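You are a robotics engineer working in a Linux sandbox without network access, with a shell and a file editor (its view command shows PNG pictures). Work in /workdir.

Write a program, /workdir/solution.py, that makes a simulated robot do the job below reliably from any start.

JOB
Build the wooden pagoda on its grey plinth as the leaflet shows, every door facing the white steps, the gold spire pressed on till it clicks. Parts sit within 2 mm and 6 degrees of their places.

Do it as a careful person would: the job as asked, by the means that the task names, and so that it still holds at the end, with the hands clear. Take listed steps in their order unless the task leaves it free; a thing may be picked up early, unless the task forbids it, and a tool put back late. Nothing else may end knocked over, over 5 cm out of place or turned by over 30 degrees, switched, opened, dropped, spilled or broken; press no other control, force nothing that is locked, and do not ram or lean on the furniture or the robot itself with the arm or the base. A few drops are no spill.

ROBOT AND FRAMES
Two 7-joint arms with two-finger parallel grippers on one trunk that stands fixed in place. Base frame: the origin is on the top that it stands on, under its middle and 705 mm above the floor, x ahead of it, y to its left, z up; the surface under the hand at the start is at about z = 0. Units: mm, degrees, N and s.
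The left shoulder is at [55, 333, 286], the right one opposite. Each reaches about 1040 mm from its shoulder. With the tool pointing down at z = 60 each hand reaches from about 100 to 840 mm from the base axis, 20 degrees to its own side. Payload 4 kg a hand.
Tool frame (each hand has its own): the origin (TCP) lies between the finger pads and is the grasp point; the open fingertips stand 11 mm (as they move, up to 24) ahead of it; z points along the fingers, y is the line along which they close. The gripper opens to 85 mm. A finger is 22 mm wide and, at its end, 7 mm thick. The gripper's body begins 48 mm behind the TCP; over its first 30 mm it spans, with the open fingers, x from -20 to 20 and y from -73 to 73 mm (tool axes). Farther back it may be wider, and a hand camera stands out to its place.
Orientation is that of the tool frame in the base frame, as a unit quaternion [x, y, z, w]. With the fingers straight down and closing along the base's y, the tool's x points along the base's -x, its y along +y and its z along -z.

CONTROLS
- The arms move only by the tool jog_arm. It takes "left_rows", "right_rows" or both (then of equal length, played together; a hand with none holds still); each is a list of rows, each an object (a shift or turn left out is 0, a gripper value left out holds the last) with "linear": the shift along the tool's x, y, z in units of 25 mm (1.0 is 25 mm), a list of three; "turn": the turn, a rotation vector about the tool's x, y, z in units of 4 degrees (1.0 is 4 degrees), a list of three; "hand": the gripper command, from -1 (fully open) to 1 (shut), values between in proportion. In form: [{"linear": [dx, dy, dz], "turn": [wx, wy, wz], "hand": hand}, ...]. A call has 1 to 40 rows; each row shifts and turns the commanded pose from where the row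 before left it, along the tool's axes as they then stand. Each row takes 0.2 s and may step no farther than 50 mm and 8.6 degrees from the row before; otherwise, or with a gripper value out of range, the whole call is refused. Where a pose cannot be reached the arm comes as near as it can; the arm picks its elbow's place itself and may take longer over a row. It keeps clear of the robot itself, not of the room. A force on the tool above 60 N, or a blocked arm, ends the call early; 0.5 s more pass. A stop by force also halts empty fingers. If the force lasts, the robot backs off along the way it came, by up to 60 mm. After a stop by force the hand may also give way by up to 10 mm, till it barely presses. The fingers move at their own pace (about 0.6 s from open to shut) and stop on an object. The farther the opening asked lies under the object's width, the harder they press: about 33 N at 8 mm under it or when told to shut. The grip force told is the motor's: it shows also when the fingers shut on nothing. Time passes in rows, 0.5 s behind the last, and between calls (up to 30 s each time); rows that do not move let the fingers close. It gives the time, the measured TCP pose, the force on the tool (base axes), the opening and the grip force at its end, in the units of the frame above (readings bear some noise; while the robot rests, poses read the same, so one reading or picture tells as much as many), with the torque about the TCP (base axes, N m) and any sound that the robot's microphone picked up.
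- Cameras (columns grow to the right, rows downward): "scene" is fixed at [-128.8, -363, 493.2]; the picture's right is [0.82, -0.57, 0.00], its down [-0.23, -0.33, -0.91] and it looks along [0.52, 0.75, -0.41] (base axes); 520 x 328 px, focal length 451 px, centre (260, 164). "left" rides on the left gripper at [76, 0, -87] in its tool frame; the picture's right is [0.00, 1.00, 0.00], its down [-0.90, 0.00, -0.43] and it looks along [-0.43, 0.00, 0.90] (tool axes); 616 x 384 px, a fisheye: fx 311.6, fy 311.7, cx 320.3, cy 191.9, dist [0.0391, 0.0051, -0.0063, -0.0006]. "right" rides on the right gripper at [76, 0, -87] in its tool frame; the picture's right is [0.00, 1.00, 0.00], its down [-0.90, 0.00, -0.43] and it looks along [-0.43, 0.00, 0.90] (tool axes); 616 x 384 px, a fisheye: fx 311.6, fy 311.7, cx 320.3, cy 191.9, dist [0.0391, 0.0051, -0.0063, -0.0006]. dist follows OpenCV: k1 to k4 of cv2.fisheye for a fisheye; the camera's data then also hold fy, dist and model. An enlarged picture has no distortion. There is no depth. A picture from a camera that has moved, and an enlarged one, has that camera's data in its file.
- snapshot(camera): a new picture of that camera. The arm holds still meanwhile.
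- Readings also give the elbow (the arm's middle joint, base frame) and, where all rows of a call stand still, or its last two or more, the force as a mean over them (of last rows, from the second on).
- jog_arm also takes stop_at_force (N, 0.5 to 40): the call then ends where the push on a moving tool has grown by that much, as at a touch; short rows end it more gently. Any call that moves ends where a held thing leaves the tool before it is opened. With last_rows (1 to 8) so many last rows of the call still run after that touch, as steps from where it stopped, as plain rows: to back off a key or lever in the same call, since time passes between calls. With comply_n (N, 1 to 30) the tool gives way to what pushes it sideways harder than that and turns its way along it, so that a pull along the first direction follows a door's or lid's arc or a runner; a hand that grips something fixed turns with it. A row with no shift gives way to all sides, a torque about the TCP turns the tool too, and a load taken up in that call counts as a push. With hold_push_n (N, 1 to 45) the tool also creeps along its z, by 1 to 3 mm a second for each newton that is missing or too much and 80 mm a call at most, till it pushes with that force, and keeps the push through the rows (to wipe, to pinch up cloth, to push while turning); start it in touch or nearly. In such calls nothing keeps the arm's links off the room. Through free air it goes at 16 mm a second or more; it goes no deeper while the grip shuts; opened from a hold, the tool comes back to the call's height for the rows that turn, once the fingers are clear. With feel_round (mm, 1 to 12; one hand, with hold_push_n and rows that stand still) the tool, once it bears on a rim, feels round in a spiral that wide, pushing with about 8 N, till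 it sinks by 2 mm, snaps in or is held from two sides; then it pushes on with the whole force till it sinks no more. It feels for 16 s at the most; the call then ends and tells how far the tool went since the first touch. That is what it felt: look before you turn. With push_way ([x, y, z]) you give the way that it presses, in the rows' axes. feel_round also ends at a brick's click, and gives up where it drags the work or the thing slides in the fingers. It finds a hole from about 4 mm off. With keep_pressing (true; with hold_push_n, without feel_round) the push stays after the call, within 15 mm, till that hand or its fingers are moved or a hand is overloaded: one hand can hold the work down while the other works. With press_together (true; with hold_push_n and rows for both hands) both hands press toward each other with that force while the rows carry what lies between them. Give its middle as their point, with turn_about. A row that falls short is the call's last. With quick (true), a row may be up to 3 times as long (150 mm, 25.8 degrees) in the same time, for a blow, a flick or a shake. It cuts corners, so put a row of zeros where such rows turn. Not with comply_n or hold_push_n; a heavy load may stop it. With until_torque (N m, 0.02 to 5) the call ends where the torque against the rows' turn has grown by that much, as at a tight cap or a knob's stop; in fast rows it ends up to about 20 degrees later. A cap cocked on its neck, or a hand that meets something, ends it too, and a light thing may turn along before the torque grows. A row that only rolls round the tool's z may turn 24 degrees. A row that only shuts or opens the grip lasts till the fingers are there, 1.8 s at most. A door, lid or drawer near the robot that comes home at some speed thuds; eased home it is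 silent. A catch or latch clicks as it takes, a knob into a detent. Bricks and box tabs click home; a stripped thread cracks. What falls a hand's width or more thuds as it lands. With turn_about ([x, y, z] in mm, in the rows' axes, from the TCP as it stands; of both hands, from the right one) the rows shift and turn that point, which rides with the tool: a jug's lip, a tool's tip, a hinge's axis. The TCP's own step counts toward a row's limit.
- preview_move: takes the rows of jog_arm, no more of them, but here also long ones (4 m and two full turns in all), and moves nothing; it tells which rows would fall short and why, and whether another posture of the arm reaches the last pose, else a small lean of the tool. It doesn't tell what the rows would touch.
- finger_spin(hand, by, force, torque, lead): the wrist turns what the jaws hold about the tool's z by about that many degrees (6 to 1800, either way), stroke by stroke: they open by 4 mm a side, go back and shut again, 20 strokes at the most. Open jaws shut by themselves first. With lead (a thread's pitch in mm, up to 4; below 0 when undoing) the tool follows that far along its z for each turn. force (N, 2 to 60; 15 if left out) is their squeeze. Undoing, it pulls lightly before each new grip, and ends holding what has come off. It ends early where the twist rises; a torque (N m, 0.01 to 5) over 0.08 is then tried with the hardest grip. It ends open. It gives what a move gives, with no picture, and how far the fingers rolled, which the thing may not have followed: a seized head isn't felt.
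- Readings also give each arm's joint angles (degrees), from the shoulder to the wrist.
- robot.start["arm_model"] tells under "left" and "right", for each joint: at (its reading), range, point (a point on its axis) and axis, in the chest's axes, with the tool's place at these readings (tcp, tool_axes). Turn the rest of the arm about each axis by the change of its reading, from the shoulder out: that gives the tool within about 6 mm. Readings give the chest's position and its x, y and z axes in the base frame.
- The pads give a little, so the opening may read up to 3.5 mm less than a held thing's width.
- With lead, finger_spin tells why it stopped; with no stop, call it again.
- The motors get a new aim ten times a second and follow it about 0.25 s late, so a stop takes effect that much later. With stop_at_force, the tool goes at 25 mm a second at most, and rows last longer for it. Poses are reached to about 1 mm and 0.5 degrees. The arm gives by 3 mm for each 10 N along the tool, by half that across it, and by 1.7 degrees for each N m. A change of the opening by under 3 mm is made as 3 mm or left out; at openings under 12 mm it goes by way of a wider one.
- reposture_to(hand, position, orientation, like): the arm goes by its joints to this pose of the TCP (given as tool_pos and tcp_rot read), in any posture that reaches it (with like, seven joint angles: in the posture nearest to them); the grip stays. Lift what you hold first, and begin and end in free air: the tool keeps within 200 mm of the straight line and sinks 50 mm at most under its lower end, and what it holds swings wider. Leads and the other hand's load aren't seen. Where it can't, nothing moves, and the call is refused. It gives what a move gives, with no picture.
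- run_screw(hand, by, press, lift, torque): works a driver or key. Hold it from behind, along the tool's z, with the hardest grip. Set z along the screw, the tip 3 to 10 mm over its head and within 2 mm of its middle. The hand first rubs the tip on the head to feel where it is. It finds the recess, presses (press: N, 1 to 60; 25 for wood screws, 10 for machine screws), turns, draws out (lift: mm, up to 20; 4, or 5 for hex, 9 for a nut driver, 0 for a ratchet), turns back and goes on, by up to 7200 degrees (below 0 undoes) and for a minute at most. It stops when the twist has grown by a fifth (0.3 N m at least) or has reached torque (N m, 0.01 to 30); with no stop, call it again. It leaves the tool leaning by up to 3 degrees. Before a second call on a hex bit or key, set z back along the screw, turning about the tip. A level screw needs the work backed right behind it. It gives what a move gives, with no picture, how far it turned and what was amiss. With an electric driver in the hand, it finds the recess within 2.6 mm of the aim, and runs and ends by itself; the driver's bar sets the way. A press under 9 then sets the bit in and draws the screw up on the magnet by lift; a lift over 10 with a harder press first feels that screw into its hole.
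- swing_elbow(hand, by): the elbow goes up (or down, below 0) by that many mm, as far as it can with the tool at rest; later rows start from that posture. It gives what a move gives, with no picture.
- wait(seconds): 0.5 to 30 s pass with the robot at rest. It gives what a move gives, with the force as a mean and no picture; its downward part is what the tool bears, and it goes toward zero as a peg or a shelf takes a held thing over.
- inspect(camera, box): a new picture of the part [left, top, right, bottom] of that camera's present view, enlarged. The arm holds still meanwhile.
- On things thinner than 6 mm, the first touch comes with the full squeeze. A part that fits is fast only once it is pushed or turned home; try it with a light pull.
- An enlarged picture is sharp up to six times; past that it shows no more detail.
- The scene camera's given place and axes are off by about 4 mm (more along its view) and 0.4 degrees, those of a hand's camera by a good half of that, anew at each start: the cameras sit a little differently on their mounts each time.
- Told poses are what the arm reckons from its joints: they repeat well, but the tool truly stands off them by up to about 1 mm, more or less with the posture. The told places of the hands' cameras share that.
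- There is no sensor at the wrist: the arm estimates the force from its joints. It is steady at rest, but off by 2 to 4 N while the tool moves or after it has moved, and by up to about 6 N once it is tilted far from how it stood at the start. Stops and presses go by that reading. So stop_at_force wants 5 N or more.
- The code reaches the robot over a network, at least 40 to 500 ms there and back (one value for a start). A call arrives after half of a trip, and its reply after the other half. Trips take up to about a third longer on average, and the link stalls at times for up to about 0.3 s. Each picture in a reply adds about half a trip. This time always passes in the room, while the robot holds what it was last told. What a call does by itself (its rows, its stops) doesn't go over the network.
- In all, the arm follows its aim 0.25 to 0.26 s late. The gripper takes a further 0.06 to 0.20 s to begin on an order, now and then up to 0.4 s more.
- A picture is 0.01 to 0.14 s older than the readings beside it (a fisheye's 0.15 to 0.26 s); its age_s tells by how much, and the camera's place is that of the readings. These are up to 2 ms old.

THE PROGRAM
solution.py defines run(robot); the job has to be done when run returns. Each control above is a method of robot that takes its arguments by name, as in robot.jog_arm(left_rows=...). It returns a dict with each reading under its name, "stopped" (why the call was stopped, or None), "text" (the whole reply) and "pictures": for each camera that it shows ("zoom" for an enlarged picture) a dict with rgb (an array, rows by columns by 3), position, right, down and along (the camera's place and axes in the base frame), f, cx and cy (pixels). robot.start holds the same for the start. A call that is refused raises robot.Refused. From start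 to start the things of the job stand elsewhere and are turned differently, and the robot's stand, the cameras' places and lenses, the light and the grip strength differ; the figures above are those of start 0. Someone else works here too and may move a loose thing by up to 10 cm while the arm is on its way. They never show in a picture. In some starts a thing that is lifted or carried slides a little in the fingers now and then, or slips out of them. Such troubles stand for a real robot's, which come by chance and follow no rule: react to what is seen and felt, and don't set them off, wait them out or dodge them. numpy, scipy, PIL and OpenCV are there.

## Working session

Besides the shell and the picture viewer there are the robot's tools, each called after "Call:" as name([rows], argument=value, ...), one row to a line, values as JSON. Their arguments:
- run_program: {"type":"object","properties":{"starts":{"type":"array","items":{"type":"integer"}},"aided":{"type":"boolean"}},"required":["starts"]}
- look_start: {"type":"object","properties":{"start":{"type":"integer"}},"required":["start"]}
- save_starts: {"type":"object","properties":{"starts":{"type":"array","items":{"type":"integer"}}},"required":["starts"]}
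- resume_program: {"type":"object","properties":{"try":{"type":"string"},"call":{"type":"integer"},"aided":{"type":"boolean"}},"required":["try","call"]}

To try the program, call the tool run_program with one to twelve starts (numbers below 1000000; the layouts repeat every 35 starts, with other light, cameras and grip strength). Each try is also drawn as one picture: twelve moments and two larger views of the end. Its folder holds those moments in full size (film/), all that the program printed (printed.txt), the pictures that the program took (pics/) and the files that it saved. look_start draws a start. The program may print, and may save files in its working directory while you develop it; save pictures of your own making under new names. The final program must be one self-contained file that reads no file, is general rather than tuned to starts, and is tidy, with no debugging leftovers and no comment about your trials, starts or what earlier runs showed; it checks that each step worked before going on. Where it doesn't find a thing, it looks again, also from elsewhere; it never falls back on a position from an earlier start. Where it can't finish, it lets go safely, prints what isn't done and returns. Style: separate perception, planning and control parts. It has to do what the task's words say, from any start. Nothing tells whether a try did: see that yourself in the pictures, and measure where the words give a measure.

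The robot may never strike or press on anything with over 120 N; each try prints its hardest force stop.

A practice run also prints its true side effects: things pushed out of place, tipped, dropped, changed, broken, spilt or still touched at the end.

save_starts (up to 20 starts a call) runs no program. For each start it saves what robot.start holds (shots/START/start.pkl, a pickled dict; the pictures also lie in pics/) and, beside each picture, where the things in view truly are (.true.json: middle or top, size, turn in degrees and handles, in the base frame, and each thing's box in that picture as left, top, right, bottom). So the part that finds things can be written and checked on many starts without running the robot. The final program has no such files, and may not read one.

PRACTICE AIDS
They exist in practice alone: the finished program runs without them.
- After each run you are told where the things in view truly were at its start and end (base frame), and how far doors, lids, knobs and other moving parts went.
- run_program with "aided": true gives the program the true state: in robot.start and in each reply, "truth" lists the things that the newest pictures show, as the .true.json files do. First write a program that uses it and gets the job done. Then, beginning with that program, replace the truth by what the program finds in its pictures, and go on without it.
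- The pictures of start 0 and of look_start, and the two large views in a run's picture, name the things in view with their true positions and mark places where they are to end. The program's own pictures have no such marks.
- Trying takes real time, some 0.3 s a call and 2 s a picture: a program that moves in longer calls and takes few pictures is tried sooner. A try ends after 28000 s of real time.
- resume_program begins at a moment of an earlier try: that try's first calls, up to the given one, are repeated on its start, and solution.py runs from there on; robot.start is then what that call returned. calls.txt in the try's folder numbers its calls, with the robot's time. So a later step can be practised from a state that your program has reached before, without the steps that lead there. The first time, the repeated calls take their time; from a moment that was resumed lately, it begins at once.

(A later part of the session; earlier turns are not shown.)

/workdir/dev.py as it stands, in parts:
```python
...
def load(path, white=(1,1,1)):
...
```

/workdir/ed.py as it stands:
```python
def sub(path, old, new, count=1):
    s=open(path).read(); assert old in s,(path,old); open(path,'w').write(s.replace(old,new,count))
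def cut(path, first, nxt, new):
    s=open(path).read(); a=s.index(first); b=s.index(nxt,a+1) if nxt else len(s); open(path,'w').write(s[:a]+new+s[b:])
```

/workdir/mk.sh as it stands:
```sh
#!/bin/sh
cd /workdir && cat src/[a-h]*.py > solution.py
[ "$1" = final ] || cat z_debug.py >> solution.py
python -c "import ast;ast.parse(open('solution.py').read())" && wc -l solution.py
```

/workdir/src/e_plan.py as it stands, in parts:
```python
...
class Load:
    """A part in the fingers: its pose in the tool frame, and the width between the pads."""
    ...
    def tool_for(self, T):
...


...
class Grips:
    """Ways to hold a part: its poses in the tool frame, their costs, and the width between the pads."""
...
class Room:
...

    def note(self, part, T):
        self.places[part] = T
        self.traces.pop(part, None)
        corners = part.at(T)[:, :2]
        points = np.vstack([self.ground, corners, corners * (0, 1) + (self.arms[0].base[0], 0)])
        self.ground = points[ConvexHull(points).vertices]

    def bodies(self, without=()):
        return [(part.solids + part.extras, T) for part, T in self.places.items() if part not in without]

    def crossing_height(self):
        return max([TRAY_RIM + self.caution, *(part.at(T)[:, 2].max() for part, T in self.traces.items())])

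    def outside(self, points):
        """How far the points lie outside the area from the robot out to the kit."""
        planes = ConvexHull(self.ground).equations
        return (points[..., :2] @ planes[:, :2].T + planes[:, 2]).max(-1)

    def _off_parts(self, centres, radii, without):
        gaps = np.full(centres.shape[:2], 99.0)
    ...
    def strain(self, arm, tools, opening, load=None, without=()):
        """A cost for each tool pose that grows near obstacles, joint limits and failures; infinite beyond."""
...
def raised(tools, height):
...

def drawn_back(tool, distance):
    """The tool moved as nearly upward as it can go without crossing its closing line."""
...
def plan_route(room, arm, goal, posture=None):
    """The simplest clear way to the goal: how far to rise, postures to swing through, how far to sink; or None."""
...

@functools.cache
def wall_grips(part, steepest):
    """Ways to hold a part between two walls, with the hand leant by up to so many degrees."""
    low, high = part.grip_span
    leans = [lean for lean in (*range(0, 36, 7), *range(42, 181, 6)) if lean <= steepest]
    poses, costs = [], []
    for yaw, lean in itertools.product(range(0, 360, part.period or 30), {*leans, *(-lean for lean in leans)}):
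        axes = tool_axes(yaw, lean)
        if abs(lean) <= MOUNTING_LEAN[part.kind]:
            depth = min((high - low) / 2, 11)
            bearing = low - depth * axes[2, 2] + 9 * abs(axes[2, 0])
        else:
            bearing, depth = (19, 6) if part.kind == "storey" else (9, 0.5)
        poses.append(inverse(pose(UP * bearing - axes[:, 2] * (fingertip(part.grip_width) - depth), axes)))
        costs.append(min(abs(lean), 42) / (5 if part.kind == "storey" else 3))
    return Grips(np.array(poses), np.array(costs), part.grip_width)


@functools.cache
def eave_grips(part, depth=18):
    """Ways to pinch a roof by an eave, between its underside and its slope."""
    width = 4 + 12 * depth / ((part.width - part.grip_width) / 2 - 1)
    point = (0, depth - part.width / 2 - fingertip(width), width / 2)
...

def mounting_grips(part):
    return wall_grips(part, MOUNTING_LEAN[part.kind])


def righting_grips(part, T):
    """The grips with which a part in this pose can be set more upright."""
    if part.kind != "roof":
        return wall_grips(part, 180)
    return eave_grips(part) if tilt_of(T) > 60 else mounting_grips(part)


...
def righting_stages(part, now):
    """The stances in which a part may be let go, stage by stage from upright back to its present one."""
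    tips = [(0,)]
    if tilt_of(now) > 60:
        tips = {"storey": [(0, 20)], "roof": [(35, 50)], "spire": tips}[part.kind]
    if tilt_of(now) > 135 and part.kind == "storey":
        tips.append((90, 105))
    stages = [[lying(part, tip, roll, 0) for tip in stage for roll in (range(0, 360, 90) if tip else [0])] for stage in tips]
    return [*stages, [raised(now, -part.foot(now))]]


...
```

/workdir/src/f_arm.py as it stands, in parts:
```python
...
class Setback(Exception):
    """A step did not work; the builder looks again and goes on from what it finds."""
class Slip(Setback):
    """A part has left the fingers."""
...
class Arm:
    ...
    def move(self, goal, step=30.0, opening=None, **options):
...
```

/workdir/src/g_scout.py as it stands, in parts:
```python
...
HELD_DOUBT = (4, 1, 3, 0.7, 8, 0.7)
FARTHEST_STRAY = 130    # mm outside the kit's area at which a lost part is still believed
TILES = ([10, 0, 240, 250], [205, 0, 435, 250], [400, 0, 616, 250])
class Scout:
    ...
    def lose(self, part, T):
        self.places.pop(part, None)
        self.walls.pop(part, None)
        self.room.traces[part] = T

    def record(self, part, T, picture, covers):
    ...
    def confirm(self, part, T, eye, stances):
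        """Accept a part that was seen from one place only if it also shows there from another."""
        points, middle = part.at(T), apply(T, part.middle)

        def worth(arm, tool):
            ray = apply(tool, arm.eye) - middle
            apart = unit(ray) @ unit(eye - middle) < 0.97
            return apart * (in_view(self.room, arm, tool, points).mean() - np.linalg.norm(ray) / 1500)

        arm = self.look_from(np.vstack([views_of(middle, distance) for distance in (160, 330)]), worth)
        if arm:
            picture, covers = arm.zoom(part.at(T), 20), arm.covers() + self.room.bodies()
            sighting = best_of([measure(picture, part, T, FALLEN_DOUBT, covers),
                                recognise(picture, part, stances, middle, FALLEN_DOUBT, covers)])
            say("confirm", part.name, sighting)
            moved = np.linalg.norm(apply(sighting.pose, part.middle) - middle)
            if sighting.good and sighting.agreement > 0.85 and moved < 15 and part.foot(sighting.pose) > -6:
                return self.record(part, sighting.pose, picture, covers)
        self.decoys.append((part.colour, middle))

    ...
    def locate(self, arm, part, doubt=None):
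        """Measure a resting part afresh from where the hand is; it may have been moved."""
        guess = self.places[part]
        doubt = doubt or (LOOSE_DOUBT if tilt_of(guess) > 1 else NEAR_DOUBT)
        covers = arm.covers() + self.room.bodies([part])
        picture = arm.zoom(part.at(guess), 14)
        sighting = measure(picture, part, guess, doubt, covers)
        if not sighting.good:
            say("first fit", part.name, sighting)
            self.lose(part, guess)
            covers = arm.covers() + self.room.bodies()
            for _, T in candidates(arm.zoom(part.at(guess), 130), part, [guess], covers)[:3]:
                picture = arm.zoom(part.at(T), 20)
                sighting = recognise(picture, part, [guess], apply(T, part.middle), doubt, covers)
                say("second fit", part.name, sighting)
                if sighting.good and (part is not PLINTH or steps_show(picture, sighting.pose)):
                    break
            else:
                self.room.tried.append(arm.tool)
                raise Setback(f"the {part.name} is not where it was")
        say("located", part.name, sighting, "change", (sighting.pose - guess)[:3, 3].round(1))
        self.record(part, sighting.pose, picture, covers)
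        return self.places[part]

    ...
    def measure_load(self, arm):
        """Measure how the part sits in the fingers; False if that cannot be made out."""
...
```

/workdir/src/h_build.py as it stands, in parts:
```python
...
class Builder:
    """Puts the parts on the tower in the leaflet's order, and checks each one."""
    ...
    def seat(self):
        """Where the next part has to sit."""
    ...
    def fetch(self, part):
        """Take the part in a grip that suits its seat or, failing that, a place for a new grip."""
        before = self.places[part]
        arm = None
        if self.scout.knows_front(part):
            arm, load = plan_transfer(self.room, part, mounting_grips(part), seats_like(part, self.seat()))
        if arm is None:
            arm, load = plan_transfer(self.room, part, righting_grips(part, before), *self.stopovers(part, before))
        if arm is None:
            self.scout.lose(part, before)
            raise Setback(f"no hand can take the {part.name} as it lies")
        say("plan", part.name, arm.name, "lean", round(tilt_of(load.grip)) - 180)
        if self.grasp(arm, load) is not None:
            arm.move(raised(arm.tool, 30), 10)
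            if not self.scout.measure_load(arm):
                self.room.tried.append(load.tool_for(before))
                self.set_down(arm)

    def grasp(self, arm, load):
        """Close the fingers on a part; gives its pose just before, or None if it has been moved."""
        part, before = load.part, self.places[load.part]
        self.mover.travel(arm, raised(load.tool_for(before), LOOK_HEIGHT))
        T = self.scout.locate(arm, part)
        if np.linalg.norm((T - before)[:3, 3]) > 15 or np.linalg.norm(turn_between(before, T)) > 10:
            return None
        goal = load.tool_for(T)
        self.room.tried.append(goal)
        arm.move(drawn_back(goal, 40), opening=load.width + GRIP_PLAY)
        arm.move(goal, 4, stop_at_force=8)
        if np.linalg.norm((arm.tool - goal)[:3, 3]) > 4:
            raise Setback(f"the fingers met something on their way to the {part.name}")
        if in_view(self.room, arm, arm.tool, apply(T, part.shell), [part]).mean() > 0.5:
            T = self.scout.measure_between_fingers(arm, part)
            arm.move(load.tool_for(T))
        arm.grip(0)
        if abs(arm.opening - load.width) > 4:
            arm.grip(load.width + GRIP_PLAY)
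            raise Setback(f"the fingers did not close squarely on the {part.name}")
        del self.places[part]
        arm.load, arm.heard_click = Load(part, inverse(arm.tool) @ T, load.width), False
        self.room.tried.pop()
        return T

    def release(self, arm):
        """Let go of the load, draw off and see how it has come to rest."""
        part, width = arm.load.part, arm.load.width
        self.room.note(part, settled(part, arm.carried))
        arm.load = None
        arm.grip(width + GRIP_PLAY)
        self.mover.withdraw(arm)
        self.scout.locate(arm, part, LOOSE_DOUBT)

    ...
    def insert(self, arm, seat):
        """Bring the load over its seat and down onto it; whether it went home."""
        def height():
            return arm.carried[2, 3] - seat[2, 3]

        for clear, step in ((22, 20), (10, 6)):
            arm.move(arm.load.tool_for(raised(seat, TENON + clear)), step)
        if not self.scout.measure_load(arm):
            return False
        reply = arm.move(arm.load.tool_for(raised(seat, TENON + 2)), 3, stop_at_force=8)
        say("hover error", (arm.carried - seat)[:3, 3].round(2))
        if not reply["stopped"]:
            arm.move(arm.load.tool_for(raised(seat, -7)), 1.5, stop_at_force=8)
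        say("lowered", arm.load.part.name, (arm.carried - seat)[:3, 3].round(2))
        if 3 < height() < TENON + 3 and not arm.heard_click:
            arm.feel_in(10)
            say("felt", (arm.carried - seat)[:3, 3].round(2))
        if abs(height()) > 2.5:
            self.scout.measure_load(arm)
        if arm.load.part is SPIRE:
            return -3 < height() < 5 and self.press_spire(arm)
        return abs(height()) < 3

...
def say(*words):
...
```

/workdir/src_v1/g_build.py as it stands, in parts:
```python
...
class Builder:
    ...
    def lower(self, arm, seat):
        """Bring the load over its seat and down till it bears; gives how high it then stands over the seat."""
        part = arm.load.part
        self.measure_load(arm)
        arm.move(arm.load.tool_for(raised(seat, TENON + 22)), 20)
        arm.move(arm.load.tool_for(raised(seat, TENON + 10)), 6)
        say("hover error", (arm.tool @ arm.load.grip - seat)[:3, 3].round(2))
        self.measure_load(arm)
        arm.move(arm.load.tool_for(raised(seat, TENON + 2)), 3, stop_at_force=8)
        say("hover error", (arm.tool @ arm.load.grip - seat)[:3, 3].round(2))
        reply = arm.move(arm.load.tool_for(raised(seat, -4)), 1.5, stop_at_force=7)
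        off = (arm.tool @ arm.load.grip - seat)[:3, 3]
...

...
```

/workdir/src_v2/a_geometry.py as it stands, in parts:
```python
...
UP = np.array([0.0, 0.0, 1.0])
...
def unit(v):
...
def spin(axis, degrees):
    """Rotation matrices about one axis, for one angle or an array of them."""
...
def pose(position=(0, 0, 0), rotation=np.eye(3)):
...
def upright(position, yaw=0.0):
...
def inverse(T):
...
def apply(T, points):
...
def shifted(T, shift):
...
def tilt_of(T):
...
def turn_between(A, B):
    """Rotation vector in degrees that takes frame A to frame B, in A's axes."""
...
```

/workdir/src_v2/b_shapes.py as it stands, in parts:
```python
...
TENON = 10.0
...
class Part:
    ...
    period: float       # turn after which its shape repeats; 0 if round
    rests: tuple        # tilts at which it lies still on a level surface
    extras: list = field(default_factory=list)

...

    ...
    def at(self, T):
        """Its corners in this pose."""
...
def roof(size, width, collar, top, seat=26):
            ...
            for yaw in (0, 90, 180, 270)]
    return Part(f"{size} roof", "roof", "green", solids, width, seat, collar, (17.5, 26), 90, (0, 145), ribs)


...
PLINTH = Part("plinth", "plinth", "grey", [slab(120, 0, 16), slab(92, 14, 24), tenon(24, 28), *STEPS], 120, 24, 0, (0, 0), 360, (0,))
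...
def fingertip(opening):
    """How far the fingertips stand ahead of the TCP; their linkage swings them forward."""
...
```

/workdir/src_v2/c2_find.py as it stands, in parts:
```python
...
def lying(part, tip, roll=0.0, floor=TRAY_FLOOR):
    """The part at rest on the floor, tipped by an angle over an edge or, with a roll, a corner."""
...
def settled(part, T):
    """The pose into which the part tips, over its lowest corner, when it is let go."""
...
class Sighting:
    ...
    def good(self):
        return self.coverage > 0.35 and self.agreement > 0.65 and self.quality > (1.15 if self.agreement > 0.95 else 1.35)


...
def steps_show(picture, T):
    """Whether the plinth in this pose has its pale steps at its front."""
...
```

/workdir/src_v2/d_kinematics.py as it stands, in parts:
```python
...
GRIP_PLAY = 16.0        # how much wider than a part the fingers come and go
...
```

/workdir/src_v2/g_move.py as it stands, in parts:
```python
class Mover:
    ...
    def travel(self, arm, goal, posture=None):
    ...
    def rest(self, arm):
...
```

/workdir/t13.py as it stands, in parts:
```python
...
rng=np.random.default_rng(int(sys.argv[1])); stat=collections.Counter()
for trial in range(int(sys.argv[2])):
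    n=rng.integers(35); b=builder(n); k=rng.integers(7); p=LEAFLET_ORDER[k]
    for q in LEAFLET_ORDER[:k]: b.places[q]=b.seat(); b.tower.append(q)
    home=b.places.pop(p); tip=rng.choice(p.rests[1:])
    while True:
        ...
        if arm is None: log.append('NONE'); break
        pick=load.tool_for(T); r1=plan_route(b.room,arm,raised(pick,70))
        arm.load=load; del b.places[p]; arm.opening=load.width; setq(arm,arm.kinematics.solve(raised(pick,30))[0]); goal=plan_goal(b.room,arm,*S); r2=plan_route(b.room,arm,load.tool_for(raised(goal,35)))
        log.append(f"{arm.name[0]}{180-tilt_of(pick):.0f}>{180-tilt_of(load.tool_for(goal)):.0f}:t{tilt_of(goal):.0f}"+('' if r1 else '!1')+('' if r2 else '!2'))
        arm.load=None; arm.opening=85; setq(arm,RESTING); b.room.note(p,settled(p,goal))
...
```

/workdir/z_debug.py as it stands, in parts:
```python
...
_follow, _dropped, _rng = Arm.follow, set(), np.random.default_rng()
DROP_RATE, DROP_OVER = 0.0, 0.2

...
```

View /workdir/runs/025_start73/film.png

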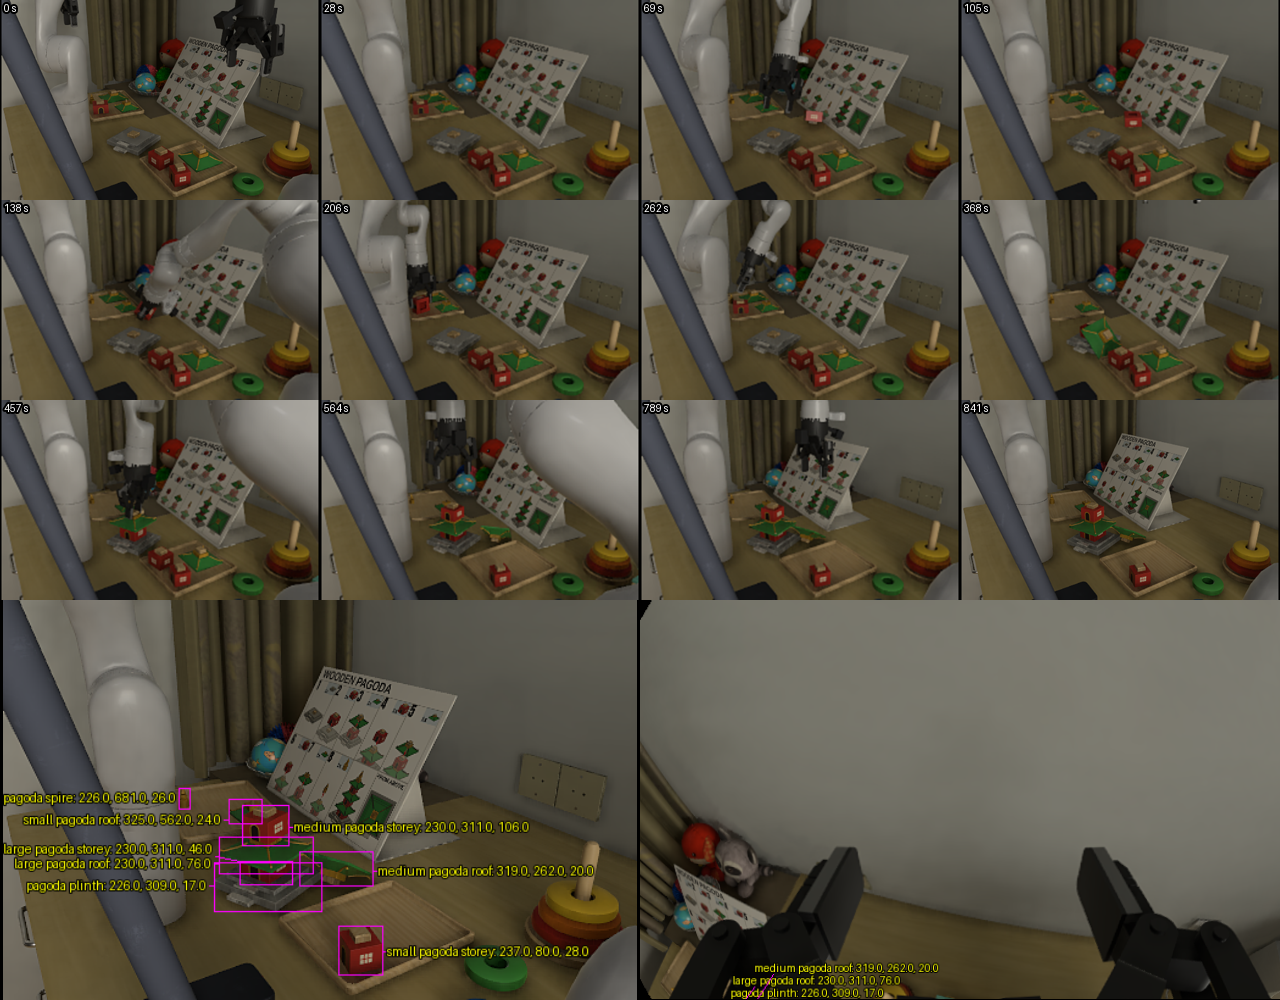

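```bash
cd /workdir && tail -45 runs/025_start73/printed.txt | grep -v '^ *$' | cut -c1-170; grep -n -i 'stop\|thud\|heard' runs/025_start73/calls.txt | tail; awk 'NR>300' runs/025_start73/calls.txt | grep -v inspect | cut -c1-150 | head -70
```

```text
held medium roof [[263.5 242.7 181.7] y24.0 t0.3 c0.97 a0.98 v0.75] change [ 0.4 -0.1 -0.4] [0.  0.2 0.4]
TEST DROP
SLIP medium roof [237. 299. 156.]
Setback: the medium roof slipped out of the fingers.
on top medium roof [[233.  321.2  90.9] y25.0 t0.3 c0.95 a0.98 v0.50]
lead medium roof [[353.7 253.5  29.4] y-46.2 t137.8 c0.99 a1.00 v0.86]
confirm medium roof [[352.2 254.4  30.5] y-45.7 t137.6 c1.00 a1.00 v1.00]
plan medium roof right lean -90
first fit medium roof [[353.5 255.   31. ] y-46.0 t137.6 c0.39 a0.91 v1.00]
second fit medium roof [[536.2 174.2  25.7] y87.8 t142.7 c0.79 a0.74 v1.00]
located medium roof [[536.2 174.2  25.7] y87.8 t142.7 c0.79 a0.74 v1.00] change [184.1 -80.2  -4.8]
Setback: no hand can take the medium roof as it lies.
lead medium roof [[365.2  -8.   49.8] y5.3 t47.3 c0.22 a0.75 v0.26]
lead medium roof [[478.7 208.7  47.8] y-149.4 t93.2 c0.65 a0.58 v0.85]
lead medium roof [[469.9 222.7  33.4] y68.3 t118.0 c0.71 a0.58 v0.91]
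lead medium roof [[353.  257.8  28.6] y-46.2 t137.7 c0.99 a1.00 v1.00]
confirm medium roof [[352.1 256.8  30.5] y-46.2 t137.6 c0.99 a0.98 v1.00]
plan medium roof right lean -90
first fit medium roof [[352.8 255.2  30.4] y-45.9 t137.5 c0.40 a0.92 v1.00]
second fit medium roof [[528.2 173.7  30.3] y86.6 t146.2 c0.75 a0.78 v1.00]
located medium roof [[528.2 173.7  30.3] y86.6 t146.2 c0.75 a0.78 v1.00] change [176.1 -83.2  -0.2]
Setback: no hand can take the medium roof as it lies.
lead medium roof [[351.  260.   28.9] y-46.2 t137.7 c0.94 a0.99 v1.00]
confirm medium roof [[328.1 267.7  32.8] y-60.4 t145.3 c1.00 a1.00 v0.91]
lead medium roof [[372.2  16.2  43.7] y-105.9 t144.5 c0.82 a0.33 v0.68]
lead medium roof [[327.  267.9  33.3] y116.1 t146.7 c1.00 a0.95 v0.91]
confirm medium roof [[327.8 267.1  32.9] y-62.9 t145.1 c1.00 a0.94 v0.92]
Setback: no hand can take the medium roof as it lies.
lead medium roof [[552.  588.3  39.1] y83.7 t60.8 c0.70 a0.44 v1.00]
lead medium roof [[327.3 267.9  33.3] y-60.2 t146.7 c1.00 a0.92 v0.92]
confirm medium roof [[328.5 267.9  32.4] y119.0 t145.1 c1.00 a1.00 v0.90]
Setback: no hand can take the medium roof as it lies.
on top medium roof [[270.4 305.8 128.8] y40.0 t6.0 c0.67 a0.28 v0.90]
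lead medium roof [[328.1 267.3  33.7] y-62.5 t144.7 c1.00 a0.96 v0.90]
confirm medium roof [[327.3 266.7  32.7] y-61.8 t146.0 c1.00 a0.99 v0.92]
Setback: no hand can take the medium roof as it lies.
lead medium roof [[326.7 266.3  31.8] y-64.3 t145.7 c1.00 a0.93 v0.90]
confirm medium roof [[328.2 267.1  33.1] y-61.8 t144.8 c1.00 a0.99 v0.90]
Setback: no hand can take the medium roof as it lies.
Not done: the medium roof, the small storey, the small roof, the spire.
cpu 299
301 496.5 s jog_arm
302 497.6 s wait
305 500.2 s jog_arm
306 501.2 s jog_arm
307 502.4 s jog_arm
308 503.8 s jog_arm
309 505.1 s jog_arm
312 512.7 s jog_arm
313 513.9 s jog_arm
314 515.1 s jog_arm
315 518.0 s reposture_to
316 519.2 s wait
318 523.0 s reposture_to
319 524.1 s wait
321 528.3 s reposture_to
322 529.4 s wait
324 532.5 s reposture_to
326 534.3 s jog_arm
327 537.1 s jog_arm
329 538.5 s jog_arm
330 540.2 s jog_arm
331 541.4 s jog_arm
333 545.9 s jog_arm
334 547.0 s wait
337 549.4 s jog_arm
338 550.7 s jog_arm
339 551.9 s jog_arm
340 553.1 s jog_arm
341 554.1 s jog_arm
342 556.4 s reposture_to
343 557.5 s wait
349 574.9 s reposture_to
350 576.0 s wait
352 585.1 s reposture_to
353 588.9 s reposture_to
357 596.2 s jog_arm
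358 600.6 s reposture_to
359 603.2 s reposture_to
360 606.0 s reposture_to
361 607.1 s wait
371 633.4 s reposture_to
372 634.5 s wait
377 653.0 s reposture_to
378 654.1 s wait
380 662.2 s reposture_to
381 664.7 s reposture_to
382 667.5 s reposture_to
383 671.9 s reposture_to
384 674.1 s jog_arm
388 681.3 s jog_arm
389 685.7 s reposture_to
390 689.1 s reposture_to
391 692.5 s reposture_to
392 693.6 s wait
397 705.1 s reposture_to
398 706.2 s wait
400 714.1 s reposture_to
401 715.2 s wait
407 737.7 s reposture_to
408 738.8 s wait
410 746.7 s reposture_to
411 747.8 s wait
419 764.1 s reposture_to
420 765.2 s wait
425 779.5 s reposture_to
426 780.6 s wait
428 789.2 s reposture_to
429 790.4 s wait
435 806.4 s reposture_to
436 807.5 s wait
```

```bash
cd /workdir && for d in runs/01[0-9]_* runs/02[0-2]_*; do grep -q 'TEST DROP' $d/printed.txt || grep -H -B3 -A3 '^SLIP' $d/printed.txt | grep -E 'SLIP|confirm|held|view' | sed 's/runs.//; s/.printed.txt//' | cut -c1-110; done | head -90
```

```text
022_start22-view [-75.   0. -40.]
022_start22-  reply 65.2 None stopped in row 8 (left hand): the held thing left the tool; the commanded pose i
022_start22:SLIP large storey [222. 633.  45.]
022_start22-confirm large storey [[212.1 650.6   3.5] y-33.9 t0.1 c0.93 a1.00 v1.00]
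022_start32-held large storey [[236.8 147.   35.1] y-14.6 t0.2 c0.71 a1.00 v0.87] change [-0.2  0.3 -0.3] [0.1
022_start32-view [-75.   0. -40.]
022_start32-  reply 72.6 None stopped in row 17 (right hand): the held thing left the tool; the commanded pose
022_start32:SLIP large storey [270. -53.  67.]
022_start32-confirm large storey [[208.9 -18.1  -2.2] y-130.7 t0.1 c0.97 a0.96 v1.00]
```

```bash
cd /workdir && grep -n 'reply' runs/025_start72/printed.txt | grep -v 'changed by as much' | cut -c1-250; grep -n -B14 -A8 '6[0-9] N' runs/025_start72/printed.txt | cut -c1-160 | head -50
```

```text
25:  reply 76.6 None stopped in row 3 (left hand): the held thing left the tool; the commanded pose is now the measured one
93:  reply 257.1 None stopped in row 3 (left hand): the force on the tool passed its limit at 63 N (the readings are from after the stop); the commanded pose is now the measured one
128:  reply 342.5 thud None
79-lowered large roof [ 0.12 -0.54  0.89]
80-located large roof [[203.5 484.5  56.9] y107.5 t0.2 c0.95 a1.00 v1.00] change [ 0.   0.2 -1. ]
81-SEATED large roof [0.2 0.1 0.7] -0.1
82-located medium storey [[197.8 335.8   4. ] y3.6 t0.1 c0.68 a1.00 v1.00] change [-0.5 -3.6  1.2]
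83-walls medium storey [None, 'window', 'door', None]
84-plan medium storey left lean -28
85-located medium storey [[197.6 337.7   4.8] y-176.3 t0.0 c0.82 a1.00 v1.00] change [-0.2  1.9  0.9]
86-walls medium storey ['door', 'window', 'window', 'window']
87-before closing [[197.4 337.5   5.2] y-176.3 t0.1 c0.72 a0.99 v1.00] change [-0.3 -0.2  0.4]
88-held medium storey [[198.  337.6  35.4] y-176.4 t0.4 c0.85 a1.00 v0.82] change [ 0.4  1.1 -0.6] [-0.3 -0.   0.1]
89-view [-45. -40. -21.]
90-located large roof [[203.6 484.5  57.4] y-162.5 t0.3 c0.87 a0.99 v1.00] change [ 0.1 -0.   0.4]
91-held medium storey [[163.1 515.  122.2] y-163.1 t0.3 c0.85 a1.00 v0.82] change [-0.1 -0.  -0.1] [ 0.1 -0.5  0.1]
92-TEST DROP
93:  reply 257.1 None stopped in row 3 (left hand): the force on the tool passed its limit at 63 N (the readings are from after the stop); the commanded pose is
94-first held medium storey [[217.6 489.7 106.5] y-161.7 t2.1 c0.67 a0.50 v0.77]
95-held medium storey [[204.4 489.6  92.7] y-162.5 t2.2 c0.86 a1.00 v0.73] change [15.5  0.1 22.4] [ 0.1 -1.7  0.1]
96-hover error [ 0.48 -0.94 11.1 ]
97-  reply 265.9 None stopped in row 11 (left hand): the force on the tool changed by as much as was asked; the commanded pose now lies on the row's line, as fa
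98-lowered medium storey [-0.15 -0.69 -0.4 ]
99-located medium storey [[203.5 484.8  82.6] y-162.5 t0.1 c0.94 a1.00 v1.00] change [-0.3  0.3 -0.7]
100-walls medium storey ['door', 'window', 'window', 'window']
101-SEATED medium storey [-0.2  0.3 -0.8] 0.0
```

```bash
cd /workdir && for d in runs/0[01][0-9]_* runs/02[0-2]_*; do grep -q 'TEST DROP' $d/printed.txt || grep -H -B2 -A1 -i 'left the tool\|slipped' $d/printed.txt | sed 's/runs.//; s/.printed.txt//' | cut -c1-130; done | head -90
```

```text
015_start1-held medium storey [[ 259.2 -228.    22.8] y-171.8 t1.3 c0.91 a1.00 v0.82] change [ 1.3  0.7 14. ] [ 0.2  1.3 -0.2]
015_start1-view [-31.   0. -39.]
015_start1:  reply 155.6 None stopped in row 3 (left hand): the held thing left the tool; the commanded pose is now the measured o
015_start1:Setback: the medium storey slipped out of the fingers.
015_start1-lead 0.91 medium storey [[ 259.9 -229.6    4.7] y-172.4 t0.5 c0.95 a1.00 v1.00]
017_start3-held small storey [[236.3  78.9  34.8] y-103.8 t0.3 c0.65 a1.00 v0.82] change [1.1 0.  1. ] [ 0.   0.1 -0.2]
017_start3-view [-60.  -0. -40.]
017_start3:  reply 277.2 None stopped (right hand): the held thing left the tool; the commanded pose is now the measured one
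017_start3:Setback: the small storey slipped out of the fingers.
017_start3-lead 0.78 small storey [[226.4 114.7   3.4] y69.6 t0.7 c0.77 a0.98 v1.00]
019_start10-walls large storey ['door', 'window', 'window', 'window']
019_start10-before closing [[182.4 113.3   5. ] y-8.5 t0.0 c0.84 a1.00 v1.00] change [ 0.1 -0.2  0.1] tool off [ 1.   0.3 -0.6]
019_start10:  reply 70.2 None stopped in row 3 (right hand): the held thing left the tool; the commanded pose is now the measured 
019_start10-view [-45.  20. -65.]
019_start14-held large storey [[227.5 595.2  34.8] y-0.3 t0.3 c0.80 a1.00 v0.85] change [-1.3  0.4  0.2] [-0.   0.1 -0.1]
019_start14-view [-37. -20. -55.]
019_start14:  reply 53.4 None stopped (left hand): the held thing left the tool; the commanded pose is now the measured one
019_start14:Setback: the large storey slipped out of the fingers.
019_start14-lead 0.8 large storey [[258.1 483.9   5.6] y101.1 t16.9 c0.89 a1.00 v1.00]
--
019_start14-held large storey [[228.  594.8  34.6] y-90.4 t0.3 c0.85 a1.00 v0.85] change [-1.   0.1  0.2] [ 0.   0.2 -0. ]
019_start14-view [-38.  20. -55.]
019_start14:  reply 130.6 None stopped (left hand): the held thing left the tool; the commanded pose is now the measured one
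019_start14:Setback: the large storey slipped out of the fingers.
019_start14-lead 0.79 large storey [[230.3 535.5   7.9] y-168.9 t11.2 c0.87 a0.98 v1.00]
--
019_start14-located medium roof [[332.9 189.3   4.6] y-0.7 t0.8 c0.96 a0.91 v1.00] change [-0.6  2.2  0.8]
019_start14-before closing [[331.9 189.5   4. ] y-0.8 t0.2 c0.93 a0.84 v0.84] change [-1.   0.2 -0.7] tool off [0.9 0.2 0.8]
019_start14:  reply 282.7 None stopped in row 3 (left hand): the held thing left the tool; the commanded pose is now the measured 
019_start14:Setback: the medium roof slipped out of the fingers.
019_start14-lead 0.8 medium roof [[332.7 190.8   2.5] y-179.9 t0.4 c1.00 a1.00 v1.00]
019_start15-held large storey [[194.3 702.3  34.9] y-21.6 t0.2 c0.93 a1.00 v0.87] change [ 0.4 -0.2  0. ] [ 0.1 -0.   0. ]
019_start15-view [-30. -20. -65.]
019_start15:  reply 54.7 None stopped (left hand): the held thing left the tool; the commanded pose is now the measured one
019_start15:Setback: the large storey slipped out of the fingers.
019_start15-lead 0.88 large storey [[193.5 701.5   3.4] y159.3 t0.3 c0.93 a1.00 v1.00]
--
019_start15-held large storey [[195.1 700.5  34.9] y-20.8 t0.1 c0.66 a1.00 v0.87] change [0.5 0.6 0.4] [0.1 0.1 0.2]
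019_start15-view [-45.  40. -65.]
019_start15:  reply 95.2 None stopped (left hand): the held thing left the tool; the commanded pose is now the measured one
019_start15:Setback: the large storey slipped out of the fingers.
019_start15-lead 0.95 large storey [[193.1 690.7   3.9] y62.4 t0.3 c0.98 a1.00 v1.00]
019_start2-held small roof [[290.  695.   34.4] y3.7 t0.7 c0.95 a0.95 v0.77] change [-0.4 -0.7  0.3] [ 0.4 -0.3  0.1]
019_start2-view [-75.   0. -40.]
019_start2:  reply 311.9 thud stopped (left hand): the held thing left the tool; the commanded pose is now the measured one
019_start2:Setback: the small roof slipped out of the fingers.
019_start2-lead 0.82 small roof [[340.8 193.6  64.5] y3.0 t69.4 c0.76 a0.80 v0.35]
020_start10-held large storey [[182.1 113.6  34.9] y-8.3 t0.1 c0.93 a1.00 v0.87] change [-0.8  0.8  0.3] [ 0.   0.1 -0.2]
020_start10-view [-45.  20. -65.]
020_start10:  reply 77.3 None stopped (right hand): the held thing left the tool; the commanded pose is now the measured one
020_start10:Setback: the large storey slipped out of the fingers.
020_start10-lead 0.95 large storey [[ 350.7 -131.9   41.2] y-140.6 t179.4 c0.95 a1.00 v1.00]
021_start19-held large roof [[322.8 311.   35.2] y-1.9 t0.1 c0.97 a0.97 v0.76] change [ 1.7 -0.4 -0.3] [-0.1 -0.1 -0.1]
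021_start19-view [-75.  -1. -65.]
021_start19:  reply 116.9 None stopped in row 8 (right hand): the held thing left the tool; the commanded pose is now the measured
021_start19:Setback: the large roof slipped out of the fingers.
021_start19-lead 0.78 large roof [[552.9 310.1  44.1] y-51.8 t141.5 c0.77 a0.60 v0.51]
022_start22-walls large storey ['door', 'window', 'window', 'window']
022_start22-before closing [[191.3 682.8   4.4] y-5.5 t0.1 c0.76 a1.00 v1.00] change [-0.3  0.8  0.6] tool off [0.9 0.7 0.1]
022_start22:  reply 61.2 None stopped in row 3 (left hand): the held thing left the tool; the commanded pose is now the measured o
022_start22-Setback: the large storey shifted in the fingers.
022_start22-view [-75.   0. -40.]
022_start22:  reply 65.2 None stopped in row 8 (left hand): the held thing left the tool; the commanded pose is now the measured o
022_start22-SLIP large storey [222. 633.  45.]
022_start22:Setback: the large storey slipped out of the fingers.
022_start22-lead 0.85 large storey [[213.5 648.6   3.4] y-35.7 t2.0 c0.91 a0.75 v1.00]
022_start23-walls large storey ['door', 'window', 'window', 'window']
022_start23-before closing [[256.  182.8   6.7] y-13.1 t0.3 c0.87 a1.00 v1.00] change [-0.6 -0.   1. ] tool off [-0.3  0.1 -0.1]
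022_start23:  reply 123.9 None stopped in row 4 (right hand): the held thing left the tool; the commanded pose is now the measured
022_start23-Setback: the large storey shifted in the fingers.
--
022_start23-walls medium storey ['door', 'window', 'window', 'window']
022_start23-before closing [[ 251.6 -231.9    4. ] y-171.1 t0.1 c0.84 a1.00 v1.00] change [-0.5  0.2  0.3] tool off [-0.3  0.2 -1.
022_start23:  reply 231.3 None stopped in row 3 (left hand): the held thing left the tool; the commanded pose is now the measured 
022_start23-Setback: the medium storey shifted in the fingers.
022_start32-held large storey [[236.8 147.   35.1] y-14.6 t0.2 c0.71 a1.00 v0.87] change [-0.2  0.3 -0.3] [0.1 0.2 0. ]
022_start32-view [-75.   0. -40.]
022_start32:  reply 72.6 None stopped in row 17 (right hand): the held thing left the tool; the commanded pose is now the measured
022_start32-SLIP large storey [270. -53.  67.]
022_start32:Setback: the large storey slipped out of the fingers.
022_start32-lead 0.84 large storey [[207.3 -17.6  -2.1] y-130.8 t0.5 c0.93 a0.96 v1.00]
--
022_start32-walls large storey ['door', 'window', 'window', 'window']
022_start32-before closing [[207.9 -17.1  -0.2] y-40.6 t0.1 c0.80 a1.00 v1.00] change [0.  0.7 0.9] tool off [ 0.2 -0.1 -0.1]
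022_start32:  reply 115.8 None stopped in row 3 (left hand): the held thing left the tool; the commanded pose is now the measured 
022_start32-Setback: the large storey shifted in the fingers.grep: runs/002_start1/printed.txt: No such file or directory
grep: runs/002_start1/printed.txt: No such file or directory
```

```bash
cd /workdir && python - <<'E'
from ed import *
e='src/e_plan.py'; g='src/g_scout.py'; h='src/h_build.py'
cut(e,'    def note(self','    def bodies(','''    def note(self, part, T):
        self.places[part] = T
        self.traces.pop(part, None)
        self._enclose(part, T)

    def forget(self, part, trace):
        """Drop a part's place, and with it the belief that there is free ground out to there."""
        self.places.pop(part, None)
        self.traces[part] = trace
        self.ground = np.empty((0, 2))
        for other, T in [*self.spots.items(), *self.places.items()]:
            self._enclose(other, T)

    def _enclose(self, part, T):
        corners = part.at(T)[:, :2]
        points = np.vstack([self.ground, corners, corners * (0, 1) + (self.arms[0].base[0], 0)])
        self.ground = points[ConvexHull(points).vertices]

''')
sub(e,'''        planes = ConvexHull(self.ground).equations
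        return (points''','''        planes = ConvexHull(self.ground).equations if len(self.ground) else np.zeros((1, 3))
        return (points''')
sub(g,'''        self.places.pop(part, None)
        self.walls.pop(part, None)
        self.room.traces[part] = T
''','''        self.walls.pop(part, None)
        self.room.forget(part, T)
''')
sub(g,'''                if sighting.good and (part is not PLINTH or steps_show(picture, sighting.pose)):
                    break
''','''                middle = apply(sighting.pose, part.middle)
                near = np.linalg.norm(middle - apply(guess, part.middle)) < FARTHEST_STRAY
                if sighting.sure and near and (part is not PLINTH or steps_show(picture, sighting.pose)):
                    break
''')
sub(g,"if sighting.good and sighting.agreement > 0.85 and moved","if sighting.sure and moved")
sub(g,"FARTHEST_STRAY = 130    # mm outside the kit's area at which a lost part is still believed","FARTHEST_STRAY = 130    # mm that a part may have gone from its place, or from the kit's area")
sub('src/c2_find.py','''        return self.coverage > 0.35 and self.agreement > 0.65 and self.quality > (1.15 if self.agreement > 0.95 else 1.35)
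''','''        needed = np.interp(self.agreement, (0.85, 0.95), (1.35, 1.15))
        return self.coverage > 0.35 and self.agreement > 0.65 and self.quality > needed

    @property
    def sure(self):
        """Good enough to be believed in a place where the part was not expected."""
        return self.good and self.agreement > 0.85
''')
# overturned roofs
cut(e,'@functools.cache\ndef eave_grips','def mounting_grips','''@functools.cache
def eave_grips(part, slants=(0, 12, 24, 36), depth=20):
    """Ways to pinch an overturned roof by an eave, with one fingertip on its underside.

    With no slant the other pad lies flat on its slope; with one, the squeeze swings the roof into that pose.
    """
    slope = np.degrees(np.arctan2(12, (part.width - part.grip_width) / 2 - 1))
    tools, widths = [], []
    for slant, yaw, roll in itertools.product(slants, range(0, 360, 90), (0, 180)):
        axes = spin((1, 0, 0), slope + slant - 90)
        widths.append(axes[:, 1] @ (0, depth, -4))
        point = (0, depth - part.width / 2, 0) - axes @ (0, widths[-1] / 2, fingertip(widths[-1]))
        tools.append(upright((0, 0, 0), yaw) @ pose(point, axes @ spin(UP, roll)))
    return Grips(np.linalg.inv(tools), np.repeat(slants, 8) / 3, widths[0])


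def on_edge(part, T):
    """Whether a roof in this pose can be held only by an eave."""
    return part.kind == "roof" and tilt_of(T) > 60


''')
sub(e,'''    if part.kind != "roof":
        return wall_grips(part, 180)
    return eave_grips(part) if tilt_of(T) > 60 else mounting_grips(part)
''','''    if on_edge(part, T):
        return eave_grips(part)
    return mounting_grips(part) if part.kind == "roof" else wall_grips(part, 180)
''')
sub(e,'"roof": [(35, 50)]','"roof": [(80, 90, 100)]')
sub('src/b_shapes.py',"(17.5, 26), 90, (0, 145), ribs)","(17.5, 26), 90, (0,), ribs)")
sub('src/b_shapes.py',"# tilts at which it lies still on a level surface","# tilts in which the robot leaves it on a level surface")
sub(h,'''        arm.grip(0)
        if abs(arm.opening - load.width) > 4:
            arm.grip(load.width + GRIP_PLAY)
            raise Setback(f"the fingers did not close squarely on the {part.name}")
        del self.places[part]
        arm.load, arm.heard_click = Load(part, inverse(arm.tool) @ T, load.width), False
''','''        arm.grip(0)
        grip, tolerance = inverse(arm.tool) @ T, 4
        if on_edge(part, T):
            grip, tolerance = min(eave_grips(part, (0,)).poses, key=lambda flat: np.linalg.norm(turn_between(flat, grip))), 8
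        say("closed", arm.opening, load.width)
        if abs(arm.opening - load.width) > tolerance:
            arm.grip(load.width + GRIP_PLAY)
            raise Setback(f"the fingers did not close squarely on the {part.name}")
        del self.places[part]
        arm.load, arm.heard_click = Load(part, grip, load.width), False
''')
sub(h,'''        """Let go of the load, draw off and see how it has come to rest."""
        part, width = arm.load.part, arm.load.width
        self.room.note(part, settled(part, arm.carried))
        arm.load = None
        arm.grip(width + GRIP_PLAY)
''','''        """Let go of the load, tip a roof from its edge onto its underside, draw off and see how it has come to rest."""
        part, width, T = arm.load.part, arm.load.width, arm.carried
        self.room.note(part, settled(part, T))
        arm.load = None
        arm.grip(width + GRIP_PLAY)
        if on_edge(part, T):
            arm.move(shifted(arm.tool, -0.8 * part.width * unit(T[:3, 2] * (1, 1, 0))), 5, stop_at_force=6)
''')
sub(h,'''            if not self.scout.measure_load(arm):
                self.room.tried.append(load''','''            if not self.scout.measure_load(arm) and not on_edge(part, before):
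                self.room.tried.append(load''')
sub(h,'''        for clear, step in ((22, 20), (10, 6)):
            arm.move(arm.load.tool_for(raised(seat, TENON + clear)), step)
''','''        arm.move(arm.load.tool_for(raised(seat, TENON + 22)), 20)
        arm.move(arm.load.tool_for(raised(seat, TENON + 10)), 5, stop_at_force=10)
''')
sub('t13.py',"tip=rng.choice(p.rests[1:])","tip=rng.choice(p.rests[1:] or (137,137,150))")
sub('t13.py',"k=rng.integers(7)","k=rng.choice(eval(sys.argv[3])) if sys.argv[3:] else rng.integers(7)")
sub('t13.py',"pick=load.tool_for(T); r1=plan_route(b.room,arm,raised(pick,70))\n","pick=load.tool_for(T); r1=plan_route(b.room,arm,raised(pick,70))\n        if on_edge(p,T): load.grip=min(eave_grips(p,(0,)).poses,key=lambda f:np.linalg.norm(turn_between(f,load.grip)))\n")
E
./mk.sh; (timeout 500 python t13.py 1 20 '[1,3,5]' > o1.txt 2>&1 &  timeout 500 python t13.py 2 20 '[1,3,5]' > o2.txt 2>&1; wait); cat o1.txt o2.txt
```

```text
1992 solution.py
16 medium roof 150 [302. 279.] True l36>14:t100 2
9 small roof 137 [316. 478.] True l18>19:t100 3
4 medium roof 137 [341. 306.] True l23>14:t100 2
16 large roof 150 [151. 411.] True l53>11:t100 1
5 large roof 150 [372. 497.] True l15>11:t100 1
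21 small roof 150 [314. 580.] True l31>19:t100 3
22 small roof 150 [260. 562.] True l56>19:t100 3
2 large roof 150 [274. 787.] True l39>11:t100 1
5 large roof 137 [206. 462.] True l52>11:t100 1
23 medium roof 150 [ 344. -217.] True l36>14:t100 3
6 medium roof 137 [ 339. -225.] True r23>14:t100 2
22 small roof 137 [185. 569.] True l18>19:t100 3
5 large roof 137 [287. 636.] True l26>11:t100 1
3 small roof 137 [249. 447.] True l18>19:t100 2
32 large roof 137 [223. 136.] True r2>11:t100 1
21 medium roof 137 [327. 339.] True l23>14:t100 2
23 small roof 150 [256. 182.] True r31>19:t100 3
26 small roof 137 [322. 129.] True r18>19:t100 3
34 medium roof 137 [317. 295.] True r1>14:t100 2
13 small roof 150 [391. 126.] True r31>19:t100 3
[(('roof', 137, True), 11), (('roof', 150, True), 9)]
29 large roof 137 [112. 478.] True l59>11:t100 1
34 large roof 150 [276. 766.] True l39>11:t100 1
26 medium roof 150 [ 261. -192.] True r36>14:t100 2
30 medium roof 150 [188. 388.] True l50>14:t100 2
20 medium roof 137 [251. 289.] True r11>14:t100 2
13 large roof 137 [396. 220.] True r26>11:t100 1
27 large roof 137 [289.  56.] True l26>21:t90 1
11 large roof 137 [251. 158.] True r26>11:t100 1
5 small roof 137 [155. 453.] True l49>19:t100 3
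26 small roof 150 [297. 118.] True l31>19:t100 3
17 medium roof 137 [ 366. -258.] True r11>14:t100 2
20 large roof 137 [291. 505.] True l26>11:t100 1
18 small roof 137 [224. 599.] True l18>19:t100 2
20 medium roof 137 [391. 242.] True r23>14:t100 2
15 small roof 150 [224. 521.] True l56>19:t100 2
1 small roof 150 [398. 130.] True r19>19:t100 2
16 medium roof 137 [328. 289.] True r23>14:t100 2
21 small roof 137 [329. 693.] True l18>19:t100 3
9 large roof 137 [363. 437.] True l26>11:t100 1
11 large roof 150 [311. 253.] True r39>11:t100 1
[(('roof', 137, True), 13), (('roof', 150, True), 7)]
```

```bash
cd /workdir && python - <<'E'
from ed import *
sub('z_debug.py',"DROP_RATE, DROP_OVER = 0.0, 0.2","DROP_RATE, DROP_OVER = 0.0, 0.0")
open('z_debug.py','a').write('''
OVERTURN = True
_mount = Builder.mount


def mount(self, arm):
    part = arm.load.part
    if OVERTURN and "truth" in self.robot.start and part.kind == "roof" and part not in _dropped and arm.load.lean < 40:
        _dropped.add(part)
        home, axis = self.room.spots[part][:3, 3], self.seat()[:3, 3] * (1, 1, 0)
        points = [home * (1 - u) + axis * u + [*_rng.normal(size=2) * 30, 0] for u in _rng.uniform(0, 0.6, 30)]
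        poses = [upright(p, _rng.uniform(0, 360)) @ lying(part, tip, roll, floor) for p in points for floor in (20, 40, 60) for tip in (85, 95, 105) for roll in (0, 90, 180, 270)]
        tools = np.array([arm.load.tool_for(T) for T in poses])
        cost = self.room.strain(arm, tools, arm.opening, arm.load) + tools[:, 2, 3] / 10 + _rng.uniform(0, 3, len(tools))
        say("OVERTURN", np.isfinite(cost).sum())
        if np.isfinite(cost.min()):
            self.mover.travel(arm, tools[cost.argmin()])
            load, arm.load = arm.load, None
            arm.grip(85)
            arm.move(drawn_back(arm.tool, 40))
            raise Slip(part, arm.tool @ load.grip)
    return _mount(self, arm)


Builder.mount = mount
''')
E
./mk.sh
```

```text
2017 solution.py
```

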